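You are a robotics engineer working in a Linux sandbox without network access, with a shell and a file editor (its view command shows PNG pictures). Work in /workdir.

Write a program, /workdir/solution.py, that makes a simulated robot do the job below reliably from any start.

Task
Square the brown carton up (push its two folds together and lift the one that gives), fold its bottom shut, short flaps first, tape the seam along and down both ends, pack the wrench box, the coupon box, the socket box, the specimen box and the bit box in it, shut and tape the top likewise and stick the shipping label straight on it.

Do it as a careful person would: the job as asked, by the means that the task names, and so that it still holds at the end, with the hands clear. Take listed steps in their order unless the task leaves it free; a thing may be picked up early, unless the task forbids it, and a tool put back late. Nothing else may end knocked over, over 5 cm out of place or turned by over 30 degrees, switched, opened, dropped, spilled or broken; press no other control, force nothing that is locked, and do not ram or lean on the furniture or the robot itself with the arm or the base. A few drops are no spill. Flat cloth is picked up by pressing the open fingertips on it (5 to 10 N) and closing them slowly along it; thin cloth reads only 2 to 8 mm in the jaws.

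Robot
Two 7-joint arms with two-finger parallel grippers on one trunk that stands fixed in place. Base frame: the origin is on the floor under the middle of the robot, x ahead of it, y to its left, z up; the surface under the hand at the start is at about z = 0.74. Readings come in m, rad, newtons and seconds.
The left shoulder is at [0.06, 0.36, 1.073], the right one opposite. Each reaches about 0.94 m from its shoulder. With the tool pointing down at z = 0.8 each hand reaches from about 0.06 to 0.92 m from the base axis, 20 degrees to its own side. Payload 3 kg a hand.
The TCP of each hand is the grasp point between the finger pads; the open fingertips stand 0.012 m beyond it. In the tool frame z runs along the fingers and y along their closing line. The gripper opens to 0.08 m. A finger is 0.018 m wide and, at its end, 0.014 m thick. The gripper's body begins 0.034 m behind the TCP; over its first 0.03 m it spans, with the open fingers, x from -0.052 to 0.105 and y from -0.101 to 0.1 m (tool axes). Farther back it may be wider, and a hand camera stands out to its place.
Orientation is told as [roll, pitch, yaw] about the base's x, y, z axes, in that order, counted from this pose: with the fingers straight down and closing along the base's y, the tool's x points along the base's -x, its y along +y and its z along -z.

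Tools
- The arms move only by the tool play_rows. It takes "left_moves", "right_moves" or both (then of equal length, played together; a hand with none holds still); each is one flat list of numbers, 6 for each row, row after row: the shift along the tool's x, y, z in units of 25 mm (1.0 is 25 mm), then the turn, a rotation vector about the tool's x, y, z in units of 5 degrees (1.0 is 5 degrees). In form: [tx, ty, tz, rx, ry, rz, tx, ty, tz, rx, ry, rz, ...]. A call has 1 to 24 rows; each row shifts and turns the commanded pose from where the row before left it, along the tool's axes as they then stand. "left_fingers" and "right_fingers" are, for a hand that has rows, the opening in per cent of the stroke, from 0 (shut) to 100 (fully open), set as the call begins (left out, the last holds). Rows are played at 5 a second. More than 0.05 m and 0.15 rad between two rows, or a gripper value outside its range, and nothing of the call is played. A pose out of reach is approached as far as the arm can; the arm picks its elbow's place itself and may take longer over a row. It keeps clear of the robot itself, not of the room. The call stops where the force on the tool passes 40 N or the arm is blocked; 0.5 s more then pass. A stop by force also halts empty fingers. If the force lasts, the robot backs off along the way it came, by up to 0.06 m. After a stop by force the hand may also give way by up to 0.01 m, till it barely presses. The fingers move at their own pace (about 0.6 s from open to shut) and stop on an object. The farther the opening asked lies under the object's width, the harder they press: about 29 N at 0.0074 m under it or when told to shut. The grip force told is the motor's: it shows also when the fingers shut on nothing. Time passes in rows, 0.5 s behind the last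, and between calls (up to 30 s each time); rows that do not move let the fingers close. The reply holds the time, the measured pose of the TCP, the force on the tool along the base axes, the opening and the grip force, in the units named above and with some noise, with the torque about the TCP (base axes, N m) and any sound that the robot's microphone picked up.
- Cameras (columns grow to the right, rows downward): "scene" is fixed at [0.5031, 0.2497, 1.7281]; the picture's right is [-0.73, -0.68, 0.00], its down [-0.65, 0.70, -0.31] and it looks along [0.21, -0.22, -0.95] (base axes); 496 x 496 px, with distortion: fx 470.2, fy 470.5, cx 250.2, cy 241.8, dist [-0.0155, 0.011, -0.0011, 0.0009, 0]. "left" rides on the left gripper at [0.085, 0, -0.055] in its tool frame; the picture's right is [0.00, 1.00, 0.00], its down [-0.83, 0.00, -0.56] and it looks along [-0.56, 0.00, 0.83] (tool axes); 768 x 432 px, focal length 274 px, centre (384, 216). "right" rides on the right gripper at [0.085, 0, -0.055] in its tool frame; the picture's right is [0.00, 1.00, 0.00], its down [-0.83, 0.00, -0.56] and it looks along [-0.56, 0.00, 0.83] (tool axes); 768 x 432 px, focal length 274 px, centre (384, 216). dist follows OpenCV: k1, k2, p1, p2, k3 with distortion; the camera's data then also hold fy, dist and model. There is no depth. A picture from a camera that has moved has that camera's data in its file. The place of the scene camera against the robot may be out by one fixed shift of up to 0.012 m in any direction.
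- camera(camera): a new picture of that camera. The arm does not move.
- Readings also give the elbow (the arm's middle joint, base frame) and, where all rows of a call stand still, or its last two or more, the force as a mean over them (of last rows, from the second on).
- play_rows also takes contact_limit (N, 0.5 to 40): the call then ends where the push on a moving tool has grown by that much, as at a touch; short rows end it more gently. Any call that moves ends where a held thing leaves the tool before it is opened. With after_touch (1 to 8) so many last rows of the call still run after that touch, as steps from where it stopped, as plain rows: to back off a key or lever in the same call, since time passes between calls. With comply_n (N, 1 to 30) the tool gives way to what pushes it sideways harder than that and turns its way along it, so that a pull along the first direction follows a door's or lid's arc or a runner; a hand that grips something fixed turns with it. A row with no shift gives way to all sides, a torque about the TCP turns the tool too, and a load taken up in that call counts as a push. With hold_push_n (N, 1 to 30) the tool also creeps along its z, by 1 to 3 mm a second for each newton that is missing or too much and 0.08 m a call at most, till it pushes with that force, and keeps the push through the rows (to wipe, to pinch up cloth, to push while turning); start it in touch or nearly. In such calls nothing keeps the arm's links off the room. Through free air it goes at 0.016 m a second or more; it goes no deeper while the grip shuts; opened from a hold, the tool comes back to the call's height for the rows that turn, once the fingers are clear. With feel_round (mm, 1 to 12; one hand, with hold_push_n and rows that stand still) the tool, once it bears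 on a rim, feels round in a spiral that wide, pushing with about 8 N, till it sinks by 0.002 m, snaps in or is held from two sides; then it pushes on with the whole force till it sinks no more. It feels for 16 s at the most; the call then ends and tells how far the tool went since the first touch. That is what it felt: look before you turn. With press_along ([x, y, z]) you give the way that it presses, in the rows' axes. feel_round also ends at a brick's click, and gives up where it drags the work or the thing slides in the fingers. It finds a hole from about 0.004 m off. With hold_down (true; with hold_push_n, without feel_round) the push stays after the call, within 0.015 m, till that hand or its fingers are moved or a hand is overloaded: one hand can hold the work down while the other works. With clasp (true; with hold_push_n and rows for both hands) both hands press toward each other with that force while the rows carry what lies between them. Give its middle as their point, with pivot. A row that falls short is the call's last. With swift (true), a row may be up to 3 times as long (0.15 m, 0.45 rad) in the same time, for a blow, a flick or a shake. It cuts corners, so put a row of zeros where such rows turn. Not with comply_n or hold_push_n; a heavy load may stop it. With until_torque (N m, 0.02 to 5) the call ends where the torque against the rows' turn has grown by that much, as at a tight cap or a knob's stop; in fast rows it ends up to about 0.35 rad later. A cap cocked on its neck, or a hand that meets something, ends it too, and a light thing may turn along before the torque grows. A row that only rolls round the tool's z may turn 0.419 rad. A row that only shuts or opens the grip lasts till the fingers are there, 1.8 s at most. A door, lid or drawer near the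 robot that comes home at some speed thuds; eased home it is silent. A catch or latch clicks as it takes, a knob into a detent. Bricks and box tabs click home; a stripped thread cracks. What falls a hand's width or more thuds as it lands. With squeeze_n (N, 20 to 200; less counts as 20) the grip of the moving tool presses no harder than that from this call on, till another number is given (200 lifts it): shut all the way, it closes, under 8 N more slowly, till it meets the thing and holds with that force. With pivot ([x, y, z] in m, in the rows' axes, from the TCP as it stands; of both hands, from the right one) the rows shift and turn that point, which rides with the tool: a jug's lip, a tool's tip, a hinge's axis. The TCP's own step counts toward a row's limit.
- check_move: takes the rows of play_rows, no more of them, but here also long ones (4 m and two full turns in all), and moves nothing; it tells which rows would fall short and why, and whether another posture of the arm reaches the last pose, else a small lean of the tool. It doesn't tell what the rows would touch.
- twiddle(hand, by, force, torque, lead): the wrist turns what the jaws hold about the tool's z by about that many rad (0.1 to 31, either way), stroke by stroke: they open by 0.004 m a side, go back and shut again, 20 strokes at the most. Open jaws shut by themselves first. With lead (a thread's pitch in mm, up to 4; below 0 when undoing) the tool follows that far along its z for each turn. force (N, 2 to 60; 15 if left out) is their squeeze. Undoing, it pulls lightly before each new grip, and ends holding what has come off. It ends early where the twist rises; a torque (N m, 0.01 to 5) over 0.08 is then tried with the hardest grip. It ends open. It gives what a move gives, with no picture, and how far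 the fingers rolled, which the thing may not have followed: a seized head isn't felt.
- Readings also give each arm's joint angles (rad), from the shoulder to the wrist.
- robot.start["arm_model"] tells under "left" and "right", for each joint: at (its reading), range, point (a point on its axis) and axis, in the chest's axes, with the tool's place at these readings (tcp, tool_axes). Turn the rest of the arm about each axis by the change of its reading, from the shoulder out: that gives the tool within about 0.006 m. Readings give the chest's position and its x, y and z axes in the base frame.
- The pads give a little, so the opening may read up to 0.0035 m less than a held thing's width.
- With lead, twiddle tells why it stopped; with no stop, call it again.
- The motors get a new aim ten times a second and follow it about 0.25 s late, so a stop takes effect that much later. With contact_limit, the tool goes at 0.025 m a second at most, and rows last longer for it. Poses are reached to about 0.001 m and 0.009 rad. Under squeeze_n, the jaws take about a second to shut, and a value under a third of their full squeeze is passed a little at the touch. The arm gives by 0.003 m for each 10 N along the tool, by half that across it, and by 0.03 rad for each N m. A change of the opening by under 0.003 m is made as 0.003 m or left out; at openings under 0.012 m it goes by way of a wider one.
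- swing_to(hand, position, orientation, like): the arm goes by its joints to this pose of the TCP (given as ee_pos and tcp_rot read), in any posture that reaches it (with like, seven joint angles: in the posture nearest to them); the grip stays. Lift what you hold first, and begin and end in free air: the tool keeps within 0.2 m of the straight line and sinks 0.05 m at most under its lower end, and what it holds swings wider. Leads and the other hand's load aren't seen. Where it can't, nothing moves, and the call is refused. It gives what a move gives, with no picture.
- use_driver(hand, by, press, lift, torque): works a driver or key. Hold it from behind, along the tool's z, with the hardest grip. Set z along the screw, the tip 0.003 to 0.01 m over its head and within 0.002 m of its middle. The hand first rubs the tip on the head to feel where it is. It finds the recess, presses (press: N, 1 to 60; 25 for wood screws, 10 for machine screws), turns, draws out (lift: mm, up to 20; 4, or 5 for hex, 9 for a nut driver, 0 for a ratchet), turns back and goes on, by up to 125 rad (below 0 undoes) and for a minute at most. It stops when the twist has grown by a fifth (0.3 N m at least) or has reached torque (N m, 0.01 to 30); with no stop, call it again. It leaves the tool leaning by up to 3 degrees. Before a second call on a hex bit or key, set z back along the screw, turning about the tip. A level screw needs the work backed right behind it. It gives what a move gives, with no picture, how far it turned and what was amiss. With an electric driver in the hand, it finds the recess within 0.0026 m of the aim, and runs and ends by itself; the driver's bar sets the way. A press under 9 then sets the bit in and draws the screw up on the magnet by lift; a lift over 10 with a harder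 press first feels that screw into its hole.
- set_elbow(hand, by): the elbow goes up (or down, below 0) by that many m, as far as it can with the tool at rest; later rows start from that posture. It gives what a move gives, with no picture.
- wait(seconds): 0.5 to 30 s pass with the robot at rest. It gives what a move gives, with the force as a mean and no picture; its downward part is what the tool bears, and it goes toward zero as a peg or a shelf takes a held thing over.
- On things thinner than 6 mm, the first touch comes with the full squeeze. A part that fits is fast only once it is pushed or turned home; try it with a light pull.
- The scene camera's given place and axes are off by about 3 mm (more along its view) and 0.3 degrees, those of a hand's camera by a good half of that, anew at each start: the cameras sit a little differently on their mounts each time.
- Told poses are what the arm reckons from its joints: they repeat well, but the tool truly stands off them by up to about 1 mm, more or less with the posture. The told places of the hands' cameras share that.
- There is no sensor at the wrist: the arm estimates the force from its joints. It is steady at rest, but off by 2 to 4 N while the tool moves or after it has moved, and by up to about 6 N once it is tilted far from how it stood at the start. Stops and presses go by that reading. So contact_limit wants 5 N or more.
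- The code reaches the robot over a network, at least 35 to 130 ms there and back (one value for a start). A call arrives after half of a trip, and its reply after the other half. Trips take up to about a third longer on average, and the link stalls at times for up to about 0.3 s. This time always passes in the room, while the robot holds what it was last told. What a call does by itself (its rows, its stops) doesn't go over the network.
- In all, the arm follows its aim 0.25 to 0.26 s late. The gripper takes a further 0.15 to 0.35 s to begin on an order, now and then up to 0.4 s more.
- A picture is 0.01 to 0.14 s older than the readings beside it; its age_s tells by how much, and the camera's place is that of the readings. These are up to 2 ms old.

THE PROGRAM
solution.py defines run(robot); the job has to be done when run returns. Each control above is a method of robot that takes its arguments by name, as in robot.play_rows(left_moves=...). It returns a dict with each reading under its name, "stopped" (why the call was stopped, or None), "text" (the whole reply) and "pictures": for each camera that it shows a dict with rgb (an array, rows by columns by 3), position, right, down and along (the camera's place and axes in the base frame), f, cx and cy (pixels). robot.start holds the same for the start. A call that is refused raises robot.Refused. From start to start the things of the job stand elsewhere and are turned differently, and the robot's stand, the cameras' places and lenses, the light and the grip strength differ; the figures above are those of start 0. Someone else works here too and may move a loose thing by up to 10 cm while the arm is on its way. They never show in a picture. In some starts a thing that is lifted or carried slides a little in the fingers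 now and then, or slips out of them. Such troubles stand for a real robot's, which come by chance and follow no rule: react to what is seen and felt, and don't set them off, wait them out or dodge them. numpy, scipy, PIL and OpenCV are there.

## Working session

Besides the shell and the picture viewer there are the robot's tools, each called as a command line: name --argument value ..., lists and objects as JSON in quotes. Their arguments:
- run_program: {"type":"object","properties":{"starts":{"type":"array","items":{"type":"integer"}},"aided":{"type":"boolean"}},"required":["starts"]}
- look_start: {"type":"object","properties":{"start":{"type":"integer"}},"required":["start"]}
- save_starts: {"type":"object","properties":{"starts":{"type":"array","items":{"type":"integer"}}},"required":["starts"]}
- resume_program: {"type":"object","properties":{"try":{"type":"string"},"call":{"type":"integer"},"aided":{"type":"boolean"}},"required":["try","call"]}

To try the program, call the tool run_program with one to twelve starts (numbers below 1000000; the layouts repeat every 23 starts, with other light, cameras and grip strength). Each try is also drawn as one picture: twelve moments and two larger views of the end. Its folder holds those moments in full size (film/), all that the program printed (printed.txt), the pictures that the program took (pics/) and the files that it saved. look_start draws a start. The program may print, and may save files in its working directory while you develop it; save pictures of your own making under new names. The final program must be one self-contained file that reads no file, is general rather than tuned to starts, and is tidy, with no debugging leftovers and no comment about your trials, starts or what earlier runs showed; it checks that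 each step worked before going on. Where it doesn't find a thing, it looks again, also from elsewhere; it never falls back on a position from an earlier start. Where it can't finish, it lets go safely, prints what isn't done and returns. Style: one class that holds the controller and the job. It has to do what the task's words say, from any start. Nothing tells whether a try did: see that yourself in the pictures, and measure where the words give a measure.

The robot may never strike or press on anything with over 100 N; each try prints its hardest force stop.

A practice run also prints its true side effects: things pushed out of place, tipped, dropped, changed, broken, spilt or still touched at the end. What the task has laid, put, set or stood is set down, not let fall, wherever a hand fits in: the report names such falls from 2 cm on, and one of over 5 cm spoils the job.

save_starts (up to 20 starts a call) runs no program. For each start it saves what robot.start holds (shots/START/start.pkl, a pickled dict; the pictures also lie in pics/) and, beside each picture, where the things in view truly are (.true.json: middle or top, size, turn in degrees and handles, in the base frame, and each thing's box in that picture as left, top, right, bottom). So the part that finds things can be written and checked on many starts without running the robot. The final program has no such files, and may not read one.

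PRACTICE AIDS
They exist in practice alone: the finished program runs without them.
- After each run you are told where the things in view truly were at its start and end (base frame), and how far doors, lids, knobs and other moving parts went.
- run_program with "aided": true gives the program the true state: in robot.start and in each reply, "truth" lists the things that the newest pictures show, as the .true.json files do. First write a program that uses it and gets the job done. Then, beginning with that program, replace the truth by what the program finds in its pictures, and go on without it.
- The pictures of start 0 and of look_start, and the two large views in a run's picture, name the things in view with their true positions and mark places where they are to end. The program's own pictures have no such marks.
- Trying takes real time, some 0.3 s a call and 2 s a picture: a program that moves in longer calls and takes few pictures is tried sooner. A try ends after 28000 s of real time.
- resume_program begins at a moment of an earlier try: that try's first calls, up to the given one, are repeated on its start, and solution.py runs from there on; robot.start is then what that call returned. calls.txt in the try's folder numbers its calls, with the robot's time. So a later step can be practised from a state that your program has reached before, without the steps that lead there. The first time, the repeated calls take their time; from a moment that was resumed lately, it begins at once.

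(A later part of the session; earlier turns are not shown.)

```bash
cd /workdir; ls; ls dev runs tmp; cat dev/lib.py; cat dev/mk.sh
```

```text
dev
pics
runs
shots
solution.py
start0
tmp
dev:
fold.py
gun.py
kin.py
lib.py
mk.sh
qt.py
sheet.py
sq.py

runs:
003_start0
004_start9
005_start9
006_start9
007_start9
008_start9
009_start9
010_start9
011_start9
012_start9
013_start9
014_start9
015_start9
016_start9
017_start9
018_start9
019_start9
020_start9
021_start9
022_start9
023_start9
024_start9
025_start9
026_start9
027_start9
028_start9

tmp:
k1.py
m.png
m2.png
mont.py
scenes.png
t1.py
tab.py
vis.py
import numpy as np, json
from scipy.spatial.transform import Rotation as Rot
R0=np.diag([-1.,1,-1]); L,R='left','right'
X,Y,Z=np.eye(3)
def V(*a): return np.array(a,float)
def unit(v): v=np.asarray(v,float); return v/np.linalg.norm(v)
def rot(axis,deg): return Rot.from_rotvec(unit(axis)*np.radians(deg)).as_matrix()
def rpy(r,p,y): return Rot.from_euler('xyz',[r,p,y],degrees=True).as_matrix()@R0
def frame(z,x):
    z=unit(z); x=np.asarray(x,float); x=unit(x-z*(x@z)); return np.column_stack([x,np.cross(z,x),z])
def f3(v,n=3): return '['+' '.join(f'{a:.{n}f}' for a in v)+']'
class B:
    def __init__(s,robot):
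        s.r=robot; s.last=robot.start; s.cmd={h:s.pose(h) for h in (L,R)}; s.n=0; s.verbose=True
    def pose(s,h):
        return np.array(s.last[h+'_ee_pos']), Rot.from_euler('xyz',s.last[h+'_tcp_rot']).as_matrix()@R0
    def force(s,h): return np.array(s.last[h+'_contact_force'])
    def gap(s,h): return s.last[h+'_finger_gap']
    def sync(s,*hs):
        for h in hs or (L,R): s.cmd[h]=s.pose(h)
    def path(s,ways,step=0.04,turn=7.5,fingers=None,still=0,tag='',**k):
        """ways: hand -> list of (p,R), equal lengths"""
        rows={h:[] for h in ways}; poses={h:[] for h in ways}; cur={h:s.cmd[h] for h in ways}
        for i in range(len(next(iter(ways.values())))):
            d={h:(np.asarray(w[i][0],float)-cur[h][0],Rot.from_matrix(cur[h][1].T@w[i][1]).as_rotvec()) for h,w in ways.items()}
            n=int(max(1,*[np.ceil(np.linalg.norm(a)/step-1e-6) for a,b in d.values()],*[np.ceil(np.degrees(np.linalg.norm(b))/turn-1e-6) for a,b in d.values()]))
            for h,(a,b) in d.items():
                p,Q=cur[h]
                for j in range(n):
                    rows[h].append([*(Q.T@a/n/0.025),*(np.degrees(b/n)/5)])
                    p=p+a/n; Q=Q@Rot.from_rotvec(b/n).as_matrix(); poses[h].append((p,Q))
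                cur[h]=(p,Q)
        for h in ways:
            rows[h]+=[[0]*6]*still; poses[h]+=[cur[h]]*still
        N=len(next(iter(rows.values())))
        for i in range(0,N,24):
            a={h+'_moves':[float(v) for r in rows[h][i:i+24] for v in r] for h in ways}
            for h,f in (fingers or {}).items(): a[h+'_fingers']=float(np.clip(f/0.0008,0,100))
            s.last=s.r.play_rows(**a,**k); s.n+=1
            for h in ways: s.cmd[h]=poses[h][min(i+24,N)-1]
            extra=[l for l in s.last['text'].split('\n') if not l.startswith(('clock','left_','right_','chest','left joints','right joints','stops so far'))]
            if s.verbose or extra:
                print(s.n,tag,*[f"{h[0]} e{f3((s.pose(h)[0]-s.cmd[h][0])*1e3,1)} {np.degrees(Rot.from_matrix(s.pose(h)[1]@s.cmd[h][1].T).magnitude()):.1f}d F{f3(s.force(h),1)} g{s.gap(h)*1e3:.1f}" for h in ways],*extra)
            if s.last['stopped'] or any('short' in e or 'reach' in e for e in extra) or 'hold_push_n' in k:
                s.sync(*ways)
                if s.last['stopped']: return False
        return True
    def go(s,h,p,Q=None,grip=None,**k):
        return s.path({h:[(p,s.cmd[h][1] if Q is None else Q)]},fingers=None if grip is None else {h:grip},**k)
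    def go2(s,l,r,**k): return s.path({L:[l],R:[r]},**k)
    def by(s,h,d,**k): return s.go(h,s.cmd[h][0]+np.asarray(d),**k)
    def grip(s,h,w,**k): return s.go(h,s.cmd[h][0],grip=w,**k)
    def swing(s,h,p,Q,like=None):
        a={} if like is None else {'like':[float(v) for v in like]}
        s.last=s.r.swing_to(hand=h,position=[float(v) for v in p],orientation=[float(v) for v in Rot.from_matrix(Q@R0).as_euler('xyz')],**a); s.n+=1; s.sync(h)
        print(s.n,'swing',h,f3((s.pose(h)[0]-p)*1e3,1),s.last[h+'_joint angles'],s.last['stopped'])
    def wait(s,t): s.last=s.r.wait(seconds=t); s.n+=1
    def look(s,c='scene'):
        r=s.r.camera(camera=c); s.n+=1; s.truth={t['name']:t for t in r.get('truth') or []}
        return r['pictures'][c]
    def tell(s,c='scene',tag=''):
        s.look(c); T=s.truth
        o=[f"{k.replace('brown carton ','').replace(' flap','').replace('bottom','b').replace('top','t')}:{t['now']:.0f}" for k,t in sorted(T.items()) if 'now' in t]
        for k in ('brown carton','brown carton inside'):
            if k in T: o.append(f"{k[6:]} {T[k].get('centre',T[k].get('top'))} y{T[k]['yaw']} t{T[k].get('tilt')}")
        print(s.n,'TRUE',tag,*o)
#!/bin/bash
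# usage: mk.sh < experiment  -> solution.py
cd /workdir; cat dev/lib.py > solution.py; cat >> solution.py
```

```bash
cd /workdir; for f in qt fold gun sq kin sheet; do echo "=== $f"; cat dev/$f.py; done; cat tmp/vis.py tmp/tab.py
```

```text
=== qt
TAB=0.74
def sc(a): return np.sin(np.radians(a)),np.cos(np.radians(a))
def cl(c,half,s,t,a,yaw):
    sn,cs=sc(t); W=rot(Z,yaw); Q=W@rot(Y,a)@frame(V(0,-s*cs,-sn),s*Y)
    return c+s*half*W@Y-Q@V(-0.009,0,0.012),Q
def both(b,seq,**k):
    return b.path({h:[cl(c,half,s,47,a,yaw) for c,half,a,yaw in seq] for h,s in ((L,1),(R,-1))},**k)
def quarter(b,g,yaw,half,a0,a1,high,g1,gap=0.05):
    both(b,[(V(g[0],g[1],0.96),half+0.04,a0,yaw),(g,half+0.025,a0,yaw),(g,half+0.005,a0,yaw)],fingers={L:gap,R:gap})
    both(b,[(g,half-0.004,a0,yaw)],step=0.003,still=2)
    half-=0.004
    up=V(g[0],g[1],high); up1=V(g1[0],g1[1],high)
    both(b,[(up,half,a0,yaw)]+[(up+(up1-up)*u,half,a0+(a1-a0)*u,yaw*(1-u)) for u in np.linspace(0,1,14)[1:]]+[(g1+0.01*Z,half,a1,0)],step=0.025,still=2)
    both(b,[(g1,half,a1,0)],step=0.004,still=2)
    both(b,[(g1,half+0.01,a1,0)],step=0.005)
    both(b,[(g1+0.02*Z,half+0.03,a1,0),(V(g1[0],g1[1],0.96),half+0.04,a1,0)]); b.tell()
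=== fold
def onflap(hinge,out,alpha,r,t=30,gap=0.08,press=0.0):
    """inner fingertip on the outer face of a flap turned alpha inward"""
    sn,cs=sc(t); z=-out*sn-Z*cs; x=np.cross(Z,out); x=x if x[0]<0 else -x
    Q=frame(z,x); k=-np.sign(Q[:,1]@out)
    tips=[Q@V(0,k*(gap/2+w),0.012) for w in (0,0.014)]
    sa,ca=sc(alpha); n=out*ca+Z*sa; d=-out*sa+Z*ca
    return hinge+n*(0.0035-press-min(p@n for p in tips))+d*(r-np.mean([p@d for p in tips])),Q
def fold(b,c,e,half,seq,t=30,gap=0.08,**k):
    return b.path({h:[onflap(c+s*half*e,s*e,a,r,t,gap,p) for a,r,p in seq] for h,s in ((L,1),(R,-1))},fingers={L:gap,R:gap},**k)
def arc(a0,a1,r0,r1,p=0.0,da=6):
    n=int(abs(a1-a0)/da)+2
    return [(a,r,p) for a,r in zip(np.linspace(a0,a1,n)[1:],np.linspace(r0,r1,n)[1:])]
def onlong(hinge,out,alpha,r,t=40,press=0.0):
    sn,cs=sc(t); Q=frame(-out*sn-Z*cs,out)
    tips=[Q@V(w,0,0.012) for w in (-0.009,0.009)]
    sa,ca=sc(alpha); n=out*ca+Z*sa; d=-out*sa+Z*ca
    return hinge+n*(0.0035-press-min(p@n for p in tips))+d*(r-np.mean([p@d for p in tips])),Q
def foldl(b,c,e,seq,gap=0.08,t=40,**k):
    return b.path({h:[onlong(c+s*0.075*e,s*e,a,r,t,p) for a,r,p in seq] for h,s in ((L,1),(R,-1))},fingers={L:gap,R:gap},**k)
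def inlong(hinge,out,alpha,r,t,press=0.0):
    sn,cs=sc(t); Q=frame(-out*sn-Z*cs,out)
    tips=[Q@V(w,0,0.012) for w in (-0.009,0.009)]
    sa,ca=sc(alpha); n=-(out*ca+Z*sa); d=-out*sa+Z*ca
    return hinge+n*(-press-min(p@n for p in tips))+d*(r-np.mean([p@d for p in tips])),Q
=== gun
GRIP=V(-0.182,0.0316,0.0); PITCH=0
def ingun(G,P):
    """tool pose for gun axes G (u,v,w) and roller centre P"""
    return P+G@GRIP, G@rot(Y,-PITCH)@frame(-Z,-X)
def work(x,y,z,psi):
    s,c=sc(psi); u=-V(s,0,c); return ingun(np.column_stack([u,np.cross(-Y,u),-Y]),V(x,y,z))
def tq(b,h): return f3(b.last[h+'_wrist_torque'],2)
def view(b,h,p,at,up):
    p=V(*p); a=unit(V(*at)-p); x=unit(np.asarray(up)-a*(a@up)); Q=frame(a*0.83+x*0.56,x*0.83-a*0.56)
    b.go(h,p-Q@V(0.085,0,-0.055),Q,still=2); return b.look(h)
=== sq
TAB=0.74
def tip(x,y,z,side,t):
    t=np.radians(t); Q=frame(V(0,-side*np.sin(t),-np.cos(t)),side*Y)
    return V(x,y,z)-Q@V(-0.009,0,0.012),Q
def sc(a): return np.sin(np.radians(a)),np.cos(np.radians(a))
def square(b,x,A):
    C=A-0.36; tl,tr=7,10
    b.go2(tip(x,A+0.01,0.83,1,tl),tip(x,C-0.012,0.83,-1,tr),fingers={L:0.05,R:0.05})
    b.go2(tip(x,A+0.01,0.743,1,tl),tip(x,C-0.012,0.748,-1,tr),step=0.02,still=2)
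    b.go2(tip(x,A-0.003,0.743,1,tl),tip(x,C+0.003,0.748,-1,tr),step=0.005,still=2)
    b.go2(tip(x,A-0.003,0.760,1,tl),tip(x,C+0.003,0.748,-1,tr),step=0.005,still=2)
    b.go2(tip(x,A-0.008,0.765,1,tl),tip(x,C+0.008,0.748,-1,tr),step=0.002,still=2)
    b.tell(R)
    def state(phi,press):
        s,c=sc(phi); yc=C+0.004+0.13*np.clip((phi-15)/75,0,1)
        pr=tip(x,yc,0.743,-1,tr)
        pts=[pr[0]+pr[1]@V(*p) for p in ((-0.05,0,-0.045),(-0.05,0,-0.08))]
        Cy=max([yc+0.003*s]+[p[1]+(0.0035-(p[2]-0.7435)*c)/s for p in pts])
        a=V(0,Cy+0.15+0.21*c,0.7435+0.21*s); d=unit(V(0,Cy,0.7435)-a); a=a+d*press
        return tip(x,a[1],a[2],1,tl+13*np.clip((phi-20)/70,0,1)),pr,Cy
    for a0,a1,p0,p1 in ((8,20,0.014,0.009),(20,50,0.009,0.005),(50,70,0.005,0.004),(70,92,0.004,0.003)):
        n=int((a1-a0)/2.5)+1; S=[state(a,p) for a,p in zip(np.linspace(a0,a1,n)[1:],np.linspace(p0,p1,n)[1:])]
        b.path({L:[s[0] for s in S],R:[s[1] for s in S]},still=2); b.tell(R)
    Cy=S[-1][2]
    b.path({R:[(b.cmd[R][0]+V(0,-0.03,0.02),b.cmd[R][1]),(b.cmd[R][0]+V(0,-0.22,0.12),b.cmd[R][1])]})
    def top(phi,dz):
        s,c=sc(phi); return tip(x,Cy+0.15+0.21*c-0.002,0.7435+0.21*s+dz,1,20)
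    for a0,a1,z0,z1 in ((92,115,-0.002,0.001),(115,130,0.001,0.004),(130,134,0.004,0.004),(134,137,0.004,0.004),(137,110,0.005,0.006),(110,88,0.006,0.014)):
        n=int(abs(a1-a0)/2)+2
        b.path({L:[top(a,z) for a,z in zip(np.linspace(a0,a1,n)[1:],np.linspace(z0,z1,n)[1:])]},still=2); b.tell(R)
    b.by(L,V(0,0.02,0.04)); b.tell()
=== kin
import pickle, numpy as np, sys
sys.path.insert(0,'/workdir/dev')
from lib import *
S=pickle.load(open('/workdir/shots/0/start.pkl','rb')); CH=np.array(S['chest position'])
def rodr(a,t):
    K=np.array([[0,-a[2],a[1]],[a[2],0,-a[0]],[-a[1],a[0],0]]); return np.eye(3)+np.sin(t)*K+(1-np.cos(t))*K@K
class Arm:
    def __init__(s,h):
        m=S['arm_model'][h]; s.at=np.array(m['at']); s.rng=np.array(m['range']); s.pt=np.array(m['point'])+CH
        s.ax=np.array([unit(a) for a in m['axis']]); s.tcp=np.array(m['tcp'])+CH; s.Q=Rot.from_matrix(np.array(m['tool_axes']).T).as_matrix()
    def fk(s,q):
        Q=np.eye(3);t=np.zeros(3);P=[];A=[]
        for i in range(7):
            P.append(Q@s.pt[i]+t);A.append(Q@s.ax[i]);r=rodr(s.ax[i],q[i]-s.at[i]);t=t+Q@(s.pt[i]-r@s.pt[i]);Q=Q@r
        return Q@s.tcp+t,Q@s.Q,np.array(P),np.array(A)
    def ik(s,p,Q,q,it=60,k=0.05):
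        q=np.array(q,float);mid=s.rng.mean(1);half=(s.rng[:,1]-s.rng[:,0])/2
        for n in range(it):
            a,Bq,P,A=s.fk(q);e=np.r_[p-a,0.3*Rot.from_matrix(Q@Bq.T).as_rotvec()]
            J=np.vstack([np.cross(A,a-P).T,0.3*A.T]);Ji=J.T@np.linalg.inv(J@J.T+1e-4*np.eye(6))
            g=-((q-mid)/half)**7*(n<it-10)
            d=Ji@e+(np.eye(7)-Ji@J)@g*k*4; d*=min(1,0.2/np.abs(d).max()); q=np.clip(q+d,s.rng[:,0]+0.02,s.rng[:,1]-0.02)
        return q,np.linalg.norm(e)
    def margin(s,q): return np.minimum(q-s.rng[:,0],s.rng[:,1]-q)
    def follow(s,way,q=None,show=True,it=25):
        q=s.at if q is None else q; p0,Q0=s.fk(q)[:2]
        for p,Q in way:
            rv=Rot.from_matrix(Q0.T@Q).as_rotvec(); n=int(max(1,np.linalg.norm(p-p0)/0.05,np.linalg.norm(rv)/0.2)); worst=0; mm=9
            for j in range(1,n+1):
                q,e=s.ik(p0+(p-p0)*j/n,Q0@Rot.from_rotvec(rv*j/n).as_matrix(),q,it); worst=max(worst,e); mm=min(mm,s.margin(q).min())
            p0,Q0=p,Q
            if show:
                P=s.fk(q)[2]; print(f3(p,2),'q',f3(q,2),f'err {e*1e3:.0f}/{worst*1e3:.0f} marg {s.margin(q).min():.2f}(j{s.margin(q).argmin()+1})/{mm:.2f}','elb',f3(P[3],2),'wr',f3(P[5],2))
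        return q
AL,AR=Arm(L),Arm(R); ARM={L:AL,R:AR}
=== sheet
#!/usr/bin/env python3
# sheet.py RUN cols scale sel... ; sel: indices/slices into sorted pictures (without the start's)
import sys,glob
from PIL import Image, ImageDraw
run=sorted(glob.glob(f'/workdir/runs/{sys.argv[1]}*'))[-1] if sys.argv[1]!='last' else sorted(glob.glob('/workdir/runs/*'))[-1]
cols=int(sys.argv[2]); sc=float(sys.argv[3])
fs=sorted(glob.glob(run+'/pics/*.png'),key=lambda f:int(f.split('/')[-1].split('_')[0]))
fs=[f for f in fs if '/000_' not in f]
sel=[]
for a in sys.argv[4:] or [':']:
    if a in('left','right','scene'): fs=[f for f in fs if a in f.split('/')[-1]]; continue
    if a=='film': fs=sorted(glob.glob(run+'/film/*')); continue
    if a.startswith('n'): sel+=[f for f in fs if int(f.split('/')[-1].split('_')[0])==int(a[1:])]; continue
    sel+=eval(f'fs[{a}]') if ':' in a else [fs[int(a)]]
sel=sel or fs
ims=[]
for f in sel:
    i=Image.open(f).convert('RGB')
    if f.endswith(('left.png','right.png')): i=i.rotate(180)
    i=i.resize((int(i.width*sc),int(i.height*sc)),Image.LANCZOS); ImageDraw.Draw(i).text((3,3),f.split('/')[-1],fill=(255,255,0)); ims.append(i)
rows=[ims[i:i+cols] for i in range(0,len(ims),cols)]
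W=Image.new('RGB',(max(sum(i.width for i in r) for r in rows),sum(max(i.height for i in r) for r in rows)))
y=0
for r in rows:
    x=0
    for i in r: W.paste(i,(x,y)); x+=i.width
    y+=max(i.height for i in r)
W.save('/workdir/tmp/m.png'); print(run,len(fs),W.size)
import json, numpy as np, cv2
from PIL import Image, ImageDraw
def load(f):
    d=json.load(open(f.replace('.png','.json')))
    d={k:(np.array(v) if isinstance(v,list) else v) for k,v in d.items()}
    d['rgb']=np.array(Image.open(f).convert('RGB')); return d
def proj(c,P):
    Q=np.asarray(P,float)-c['position']; z=Q@c['along']; x=Q@c['right']/z; y=Q@c['down']/z
    if 'dist' in c:
        k1,k2,p1,p2,k3=c['dist']; r=x*x+y*y; g=1+k1*r+k2*r*r+k3*r**3
        x,y=x*g+2*p1*x*y+p2*(r+2*x*x),y*g+p1*(r+2*y*y)+2*p2*x*y
    u=np.stack([c['f']*x+c['cx'],c.get('fy',c['f'])*y+c['cy']],-1)
    return np.where((z>0)[...,None],u,-1e4)
def ray(c,u,v):
    return c['along']+c['right']*(u-c['cx'])/c['f']+c['down']*(v-c['cy'])/c.get('fy',c['f'])
def hit(c,u,v,z):
    d=ray(c,u,v); return c['position']+d*(z-c['position'][2])/d[2]
def tri(obs):
    A=np.zeros((3,3));b=np.zeros(3)
    for c,u,v in obs:
        d=ray(c,u,v);d/=np.linalg.norm(d);M=np.eye(3)-np.outer(d,d);A+=M;b+=M@c['position']
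    return np.linalg.solve(A,b)
def ortho(c,o,ex,ey,w,h,res,grid=0.01):
    o,ex,ey=map(np.array,(o,ex,ey))
    I,Jj=np.meshgrid(np.arange(int(w/res)),np.arange(int(h/res)))
    P=o+I[...,None]*res*ex+Jj[...,None]*res*ey
    u=proj(c,P).astype(np.float32)
    im=cv2.remap(c['rgb'],u[...,0],u[...,1],cv2.INTER_CUBIC)
    if grid:
        for a in np.arange(0,w,grid):
            for b in np.arange(0,h,grid):
                big=round(a/grid)%5==0 and round(b/grid)%5==0
                cv2.circle(im,(int(round(a/res)),int(round(b/res))),2 if big else 1,(255,255,0) if big else (0,255,255),-1)
    return im
import json,pickle
def things(i):
    T={}
    for c in ('scene','right','left'):
        for t in json.load(open(f'shots/{i}/pics/000_{c}.true.json'))['things']: T[t['name']]=t
    return T
if __name__=='__main__':
  for n in ['brown carton','brown carton inside','red tape gun','shipping label','wrench box','coupon box','socket box','specimen box','bit box']:
    print(n)
    for i in range(23):
        t=things(i).get(n)
        if t: print(' ',i,t.get('centre',t.get('top')),t['size'],t['yaw'],t.get('handles',''))
  for i in range(23):
    s=pickle.load(open(f'shots/{i}/start.pkl','rb'))
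    print(i,s['left_ee_pos'],s['right_ee_pos'],s['left_tcp_rot'],s['right_tcp_rot'],s['chest position'],s['pictures']['scene']['position'],s['pictures']['scene']['f'],s['pictures']['left']['f'])
```

```bash
cd /workdir; tail -12 runs/028_start9/calls.txt | cut -c1-200; for r in 007 008 010 011 012 013 014; do echo "=== $r"; tail -n +59 runs/${r}_start9/solution.py; done
```

```text
208 454.5 s play_rows
209 455.5 s play_rows
210 456.9 s play_rows
211 456.9 s camera
212 461.1 s play_rows
213 462.7 s play_rows
214 464.6 s play_rows
215 469.6 s play_rows
216 471.2 s play_rows
217 472.2 s play_rows
218 473.8 s play_rows
219 473.9 s camera
=== 007
        r=s.r.camera(camera=c); s.n+=1; s.truth={t['name']:t for t in r.get('truth') or []}
        return r['pictures'][c]
    def tell(s,c='scene',tag=''):
        s.look(c); T=s.truth
        o=[f"{k.replace('brown carton ','').replace(' flap','').replace('bottom','b').replace('top','t')}:{t['now']:.0f}" for k,t in sorted(T.items()) if 'now' in t]
        for k in ('brown carton','brown carton inside'):
            if k in T: o.append(f"{k[6:]} {T[k].get('centre',T[k].get('top'))} y{T[k]['yaw']} t{T[k].get('tilt')}")
        print(s.n,'TRUE',tag,*o)
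def run(robot):
    b=B(robot)
    x=0.72
    def tip(y,z,side,t):
        t=np.radians(t); Q=frame(V(0,-side*np.sin(t),-np.cos(t)),side*Y)
        return V(x,y,z)-Q@V(-0.009,0,0.012),Q
    A=0.095;C=-0.265
    b.go2(tip(A+0.01,0.83,1,7),tip(C-0.012,0.83,-1,7),fingers={L:0.04,R:0.04})
    b.go2(tip(A+0.01,0.742,1,7),tip(C-0.012,0.748,-1,7),step=0.02,still=2)
    b.go2(tip(A-0.002,0.742,1,7),tip(C+0.003,0.748,-1,7),step=0.005,still=3)
    b.go2(tip(A-0.002,0.742,1,7),tip(C+0.004,0.758,-1,7),step=0.005,still=3)
    b.tell(R)
    for i in range(1,6):
        b.go2(tip(A-0.002-0.001*i,0.742,1,7),tip(C+0.004+0.002*i,0.758+0.003*i,-1,7),step=0.005,still=3)
        b.tell(R)
    b.tell(L)
=== 008
        r=s.r.camera(camera=c); s.n+=1; s.truth={t['name']:t for t in r.get('truth') or []}
        return r['pictures'][c]
    def tell(s,c='scene',tag=''):
        s.look(c); T=s.truth
        o=[f"{k.replace('brown carton ','').replace(' flap','').replace('bottom','b').replace('top','t')}:{t['now']:.0f}" for k,t in sorted(T.items()) if 'now' in t]
        for k in ('brown carton','brown carton inside'):
            if k in T: o.append(f"{k[6:]} {T[k].get('centre',T[k].get('top'))} y{T[k]['yaw']} t{T[k].get('tilt')}")
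        print(s.n,'TRUE',tag,*o)
def run(robot):
    b=B(robot)
    x=0.7205
    def tip(y,z,side,t):
        t=np.radians(t); Q=frame(V(0,-side*np.sin(t),-np.cos(t)),side*Y)
        return V(x,y,z)-Q@V(-0.009,0,0.012),Q
    A=0.095;C=-0.265
    # commanded poses as left by the earlier try
    b.cmd[L]=tip(A-0.007,0.742,1,7); b.cmd[R]=tip(C+0.014,0.773,-1,7)
    pl=tip(A,0.743,1,7)
    pts=[pl[0]+pl[1]@V(*p) for p in ((-0.009,0,0.012),(-0.009,0,-0.005),(-0.05,0,-0.045),(-0.05,0,-0.08),(-0.044,0,-0.12))]
    def corner(phi,press=0.005):
        s,c=np.sin(np.radians(phi)),np.cos(np.radians(phi))
        Ay=min([A-0.0035*s]+[p[1]-(0.0035-(p[2]-0.7435)*c)/s for p in pts[2:]])
        return Ay-0.21-0.15*c+press,0.7435+0.15*s-0.001
    def arc(a0,a1,press=0.005):
        A_=np.linspace(a0,a1,int(abs(a1-a0)/3)+1)[1:]
        b.path({L:[pl]*len(A_),R:[tip(*corner(a,press),-1,7) for a in A_]},still=2)
    arc(9,30); b.tell(R)
    arc(30,50); b.tell(R)
    arc(50,70); b.tell(R)
    arc(70,90); b.tell(R); b.tell()
    b.by(R,V(0,-0.02,0.01),step=0.003); b.tell(R)
    b.by(R,V(0,-0.04,0.0),step=0.003); b.tell(R)
    b.wait(10); b.tell()
=== 010
        r=s.r.camera(camera=c); s.n+=1; s.truth={t['name']:t for t in r.get('truth') or []}
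        return r['pictures'][c]
    def tell(s,c='scene',tag=''):
        s.look(c); T=s.truth
        o=[f"{k.replace('brown carton ','').replace(' flap','').replace('bottom','b').replace('top','t')}:{t['now']:.0f}" for k,t in sorted(T.items()) if 'now' in t]
        for k in ('brown carton','brown carton inside'):
            if k in T: o.append(f"{k[6:]} {T[k].get('centre',T[k].get('top'))} y{T[k]['yaw']} t{T[k].get('tilt')}")
        print(s.n,'TRUE',tag,*o)
def run(robot):
    b=B(robot); b.verbose=False
    x=0.7205
    def tip(y,z,side,t):
        t=np.radians(t); Q=frame(V(0,-side*np.sin(t),-np.cos(t)),side*Y)
        return V(x,y,z)-Q@V(-0.009,0,0.012),Q
    def corner(phi,dy=0,dz=0):
        s,c=np.sin(np.radians(phi)),np.cos(np.radians(phi))
        return By-0.15*c+0.001+dy,0.7435+0.15*s-0.001+dz
    def arc(a0,a1,dy=0,dz=0):
        A_=np.linspace(a0,a1,int(abs(a1-a0)/2)+2)[1:]
        b.path({R:[tip(*corner(a,dy,dz),-1,7) for a in A_]},still=2)
    By=-0.042-0.105
    a=105; dy=dz=0
    for top in (115,122,129,136):
        arc(a,top,dy,dz); b.tell(tag=f'top {top}'); print(b.force(R))
        arc(top,top-20,dy,dz+0.004); b.by(R,V(0,0,0.025),step=0.005); b.wait(2); b.tell(tag='free')
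        T=b.truth; a=T['brown carton left wall']['now'] if 'brown carton left wall' in T else 180-T['brown carton back wall']['now']
        By=T['brown carton']['centre'][1]-0.105; dy,dz=0.025,0.0035
        b.go(R,*tip(*corner(a,dy,0.025),-1,7)); b.go(R,*tip(*corner(a,dy,dz),-1,7),step=0.005)
        if a<85:
            arc(a,90,dy,dz); a=90
=== 011
        r=s.r.camera(camera=c); s.n+=1; s.truth={t['name']:t for t in r.get('truth') or []}
        return r['pictures'][c]
    def tell(s,c='scene',tag=''):
        s.look(c); T=s.truth
        o=[f"{k.replace('brown carton ','').replace(' flap','').replace('bottom','b').replace('top','t')}:{t['now']:.0f}" for k,t in sorted(T.items()) if 'now' in t]
        for k in ('brown carton','brown carton inside'):
            if k in T: o.append(f"{k[6:]} {T[k].get('centre',T[k].get('top'))} y{T[k]['yaw']} t{T[k].get('tilt')}")
        print(s.n,'TRUE',tag,*o)
def run(robot):
    b=B(robot); b.verbose=False
    x=0.7205
    def tip(y,z,side,t):
        t=np.radians(t); Q=frame(V(0,-side*np.sin(t),-np.cos(t)),side*Y)
        return V(x,y,z)-Q@V(-0.009,0,0.012),Q
    def corner(phi,dy=0,dz=0):
        s,c=np.sin(np.radians(phi)),np.cos(np.radians(phi))
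        return By-0.15*c+0.001+dy,0.7435+0.15*s-0.001+dz
    def arc(a0,a1,dy=0,dz=0):
        A_=np.linspace(a0,a1,int(abs(a1-a0)/2)+2)[1:]
        b.path({R:[tip(*corner(a,dy,dz),-1,7) for a in A_]},still=2)
    By=-0.042-0.105
    arc(105,120,0,0.002); b.tell(); print(b.force(R))
    arc(120,135,0,0.004); b.tell(); print(b.force(R))
    arc(135,143,0,0.004); b.tell(); print(b.force(R))
    arc(143,110,0,0.005); b.tell(); print(b.force(R))
    arc(110,90,0,0.012); b.tell()
    b.by(R,V(0,0,0.025),step=0.005); b.wait(2); b.tell(tag='free')
    b.wait(30); b.tell(tag='free')
    b.wait(30); b.tell(tag='free')
=== 012
        r=s.r.camera(camera=c); s.n+=1; s.truth={t['name']:t for t in r.get('truth') or []}
        return r['pictures'][c]
    def tell(s,c='scene',tag=''):
        s.look(c); T=s.truth
        o=[f"{k.replace('brown carton ','').replace(' flap','').replace('bottom','b').replace('top','t')}:{t['now']:.0f}" for k,t in sorted(T.items()) if 'now' in t]
        for k in ('brown carton','brown carton inside'):
            if k in T: o.append(f"{k[6:]} {T[k].get('centre',T[k].get('top'))} y{T[k]['yaw']} t{T[k].get('tilt')}")
        print(s.n,'TRUE',tag,*o)
TAB=0.74
def tip(x,y,z,side,t):
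    t=np.radians(t); Q=frame(V(0,-side*np.sin(t),-np.cos(t)),side*Y)
    return V(x,y,z)-Q@V(-0.009,0,0.012),Q
def sc(a): return np.sin(np.radians(a)),np.cos(np.radians(a))
def square(b,x,A):
    C=A-0.36; tl,tr=7,10
    b.go2(tip(x,A+0.01,0.83,1,tl),tip(x,C-0.012,0.83,-1,tr),fingers={L:0.05,R:0.05})
    b.go2(tip(x,A+0.01,0.743,1,tl),tip(x,C-0.012,0.748,-1,tr),step=0.02,still=2)
    b.go2(tip(x,A-0.003,0.743,1,tl),tip(x,C+0.003,0.748,-1,tr),step=0.005,still=2)
    b.go2(tip(x,A-0.003,0.760,1,tl),tip(x,C+0.003,0.748,-1,tr),step=0.005,still=2)
    b.go2(tip(x,A-0.008,0.765,1,tl),tip(x,C+0.008,0.748,-1,tr),step=0.002,still=2)
    b.tell(R)
    def state(phi,press):
        s,c=sc(phi); yc=C+0.004+0.13*np.clip((phi-15)/75,0,1)
        pr=tip(x,yc,0.743,-1,tr)
        pts=[pr[0]+pr[1]@V(*p) for p in ((-0.05,0,-0.045),(-0.05,0,-0.08))]
        Cy=max([yc+0.003*s]+[p[1]+(0.0035-(p[2]-0.7435)*c)/s for p in pts])
        a=V(0,Cy+0.15+0.21*c,0.7435+0.21*s); d=unit(V(0,Cy,0.7435)-a); a=a+d*press
        return tip(x,a[1],a[2],1,tl+13*np.clip((phi-20)/70,0,1)),pr,Cy
    for a0,a1,p0,p1 in ((8,20,0.014,0.009),(20,50,0.009,0.005),(50,70,0.005,0.004),(70,92,0.004,0.003)):
        n=int((a1-a0)/2.5)+1; S=[state(a,p) for a,p in zip(np.linspace(a0,a1,n)[1:],np.linspace(p0,p1,n)[1:])]
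        b.path({L:[s[0] for s in S],R:[s[1] for s in S]},still=2); b.tell(R)
    Cy=S[-1][2]
    b.path({R:[(b.cmd[R][0]+V(0,-0.03,0.02),b.cmd[R][1]),(b.cmd[R][0]+V(0,-0.22,0.12),b.cmd[R][1])]})
    def top(phi,dz):
        s,c=sc(phi); return tip(x,Cy+0.15+0.21*c-0.002,0.7435+0.21*s+dz,1,20)
    for a0,a1,z0,z1 in ((92,115,-0.002,0.001),(115,130,0.001,0.004),(130,134,0.004,0.004),(134,137,0.004,0.004),(137,110,0.005,0.006),(110,88,0.006,0.014)):
        n=int(abs(a1-a0)/2)+2
        b.path({L:[top(a,z) for a,z in zip(np.linspace(a0,a1,n)[1:],np.linspace(z0,z1,n)[1:])]},still=2); b.tell(R)
    b.by(L,V(0,0.02,0.04)); b.tell()
def run(robot):
    b=B(robot)
    D=rpy(0,0,0)
    pl,pr=V(0.72,0.04,0.7625),V(0.72,-0.21,0.7645)
    b.go2((pl+0.05*Z,D),(pr+0.05*Z,D),fingers={L:0.04,R:0.04})
    b.go2((pl-0.003*Z,D),(pr-0.003*Z,D),step=0.01,still=2); b.tell(L)
    d=V(-0.04,-0.01,-0.003)
    b.go2((pl+d,D),(pr+d,D),step=0.01,still=2)
    b.go2((pl+0.1*Z+d+0.05*Y,D),(pr+0.1*Z+d-0.05*Y,D)); b.tell()
    c=b.truth['brown carton']['centre'] if 'brown carton' in b.truth else (0.68,-0.02)
    square(b,c[0],c[1]+0.105)
=== 013
        r=s.r.camera(camera=c); s.n+=1; s.truth={t['name']:t for t in r.get('truth') or []}
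        return r['pictures'][c]
    def tell(s,c='scene',tag=''):
        s.look(c); T=s.truth
        o=[f"{k.replace('brown carton ','').replace(' flap','').replace('bottom','b').replace('top','t')}:{t['now']:.0f}" for k,t in sorted(T.items()) if 'now' in t]
        for k in ('brown carton','brown carton inside'):
            if k in T: o.append(f"{k[6:]} {T[k].get('centre',T[k].get('top'))} y{T[k]['yaw']} t{T[k].get('tilt')}")
        print(s.n,'TRUE',tag,*o)
TAB=0.74
def tip(x,y,z,side,t):
    t=np.radians(t); Q=frame(V(0,-side*np.sin(t),-np.cos(t)),side*Y)
    return V(x,y,z)-Q@V(-0.009,0,0.012),Q
def sc(a): return np.sin(np.radians(a)),np.cos(np.radians(a))
def run(robot):
    b=B(robot); x=0.682; A=0.085; C=A-0.36; tl,tr=7,10
    def state(phi,press):
        s,c=sc(phi); yc=C+0.004+0.13*np.clip((phi-15)/75,0,1)
        pr=tip(x,yc,0.747,-1,tr)
        pts=[pr[0]+pr[1]@V(*p) for p in ((-0.05,0,-0.045),(-0.05,0,-0.08))]
        Cy=max([yc+0.003*s]+[p[1]+(0.0035-(p[2]-0.7435)*c)/s for p in pts])
        a=V(0,Cy+0.15+0.21*c,0.7435+0.21*s); d=unit(V(0,Cy,0.7435)-a); a=a+d*press
        return tip(x,a[1],a[2],1,tl+13*np.clip((phi-20)/70,0,1)),pr,Cy
    for a0,a1,p0,p1 in ((20,30,0.009,0.007),(30,40,0.007,0.006),(40,50,0.006,0.005),(50,60,0.005,0.005),(60,70,0.005,0.004),(70,80,0.004,0.004),(80,92,0.004,0.003)):
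        n=int((a1-a0)/2.5)+1; S=[state(a,p) for a,p in zip(np.linspace(a0,a1,n)[1:],np.linspace(p0,p1,n)[1:])]
        ok=b.path({L:[s[0] for s in S],R:[s[1] for s in S]},still=2); b.tell(R)
        if not ok: break
    b.look()
=== 014
        r=s.r.camera(camera=c); s.n+=1; s.truth={t['name']:t for t in r.get('truth') or []}
        return r['pictures'][c]
    def tell(s,c='scene',tag=''):
        s.look(c); T=s.truth
        o=[f"{k.replace('brown carton ','').replace(' flap','').replace('bottom','b').replace('top','t')}:{t['now']:.0f}" for k,t in sorted(T.items()) if 'now' in t]
        for k in ('brown carton','brown carton inside'):
            if k in T: o.append(f"{k[6:]} {T[k].get('centre',T[k].get('top'))} y{T[k]['yaw']} t{T[k].get('tilt')}")
        print(s.n,'TRUE',tag,*o)
TAB=0.74
def sc(a): return np.sin(np.radians(a)),np.cos(np.radians(a))
def cl(c,half,s,t,a):
    sn,cs=sc(t); Q=rot(Y,a)@frame(V(0,-s*cs,-sn),s*Y)
    return c+s*half*Y-Q@V(-0.009,0,0.012),Q
def both(b,seq,**k):
    return b.path({h:[cl(c,half,s,40,a) for c,half,a in seq] for h,s in ((L,1),(R,-1))},**k)
def quarter(b,g,half,a0,a1,high,g1,gap=0.05):
    both(b,[(V(g[0],g[1],0.98),half+0.03,a0),(g,half+0.025,a0),(g,half+0.005,a0)],fingers={L:gap,R:gap},still=2)
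    both(b,[(g,half-0.004,a0)],step=0.003,still=2)
    half-=0.004
    up=V(g[0],g[1],high); up1=V(g1[0],g1[1],high)
    both(b,[(up,half,a0)]+[(up+(up1-up)*u,half,a0+(a1-a0)*u) for u in np.linspace(0,1,14)[1:]]+[(g1+0.01*Z,half,a1)],step=0.025,still=2)
    both(b,[(g1,half,a1)],step=0.004,still=2); b.tell()
    both(b,[(g1,half+0.01,a1)],step=0.005)
    both(b,[(g1,half+0.03,a1),(V(g1[0],g1[1],1.0),half+0.06,a1)]); b.tell()
def run(robot):
    b=B(robot); print(b.last['left_joint angles'],b.last['right_joint angles'],b.pose(L)[0],b.pose(R)[0])
    b.go2((V(0.68,0.2,1.02),b.cmd[L][1]),(V(0.68,-0.28,1.02),b.cmd[R][1])); b.tell()
    quarter(b,V(0.72,-0.045,0.845),0.1085,-35,55,0.92,V(0.69,-0.06,0.863))
    b.look(L); b.look(R)
```

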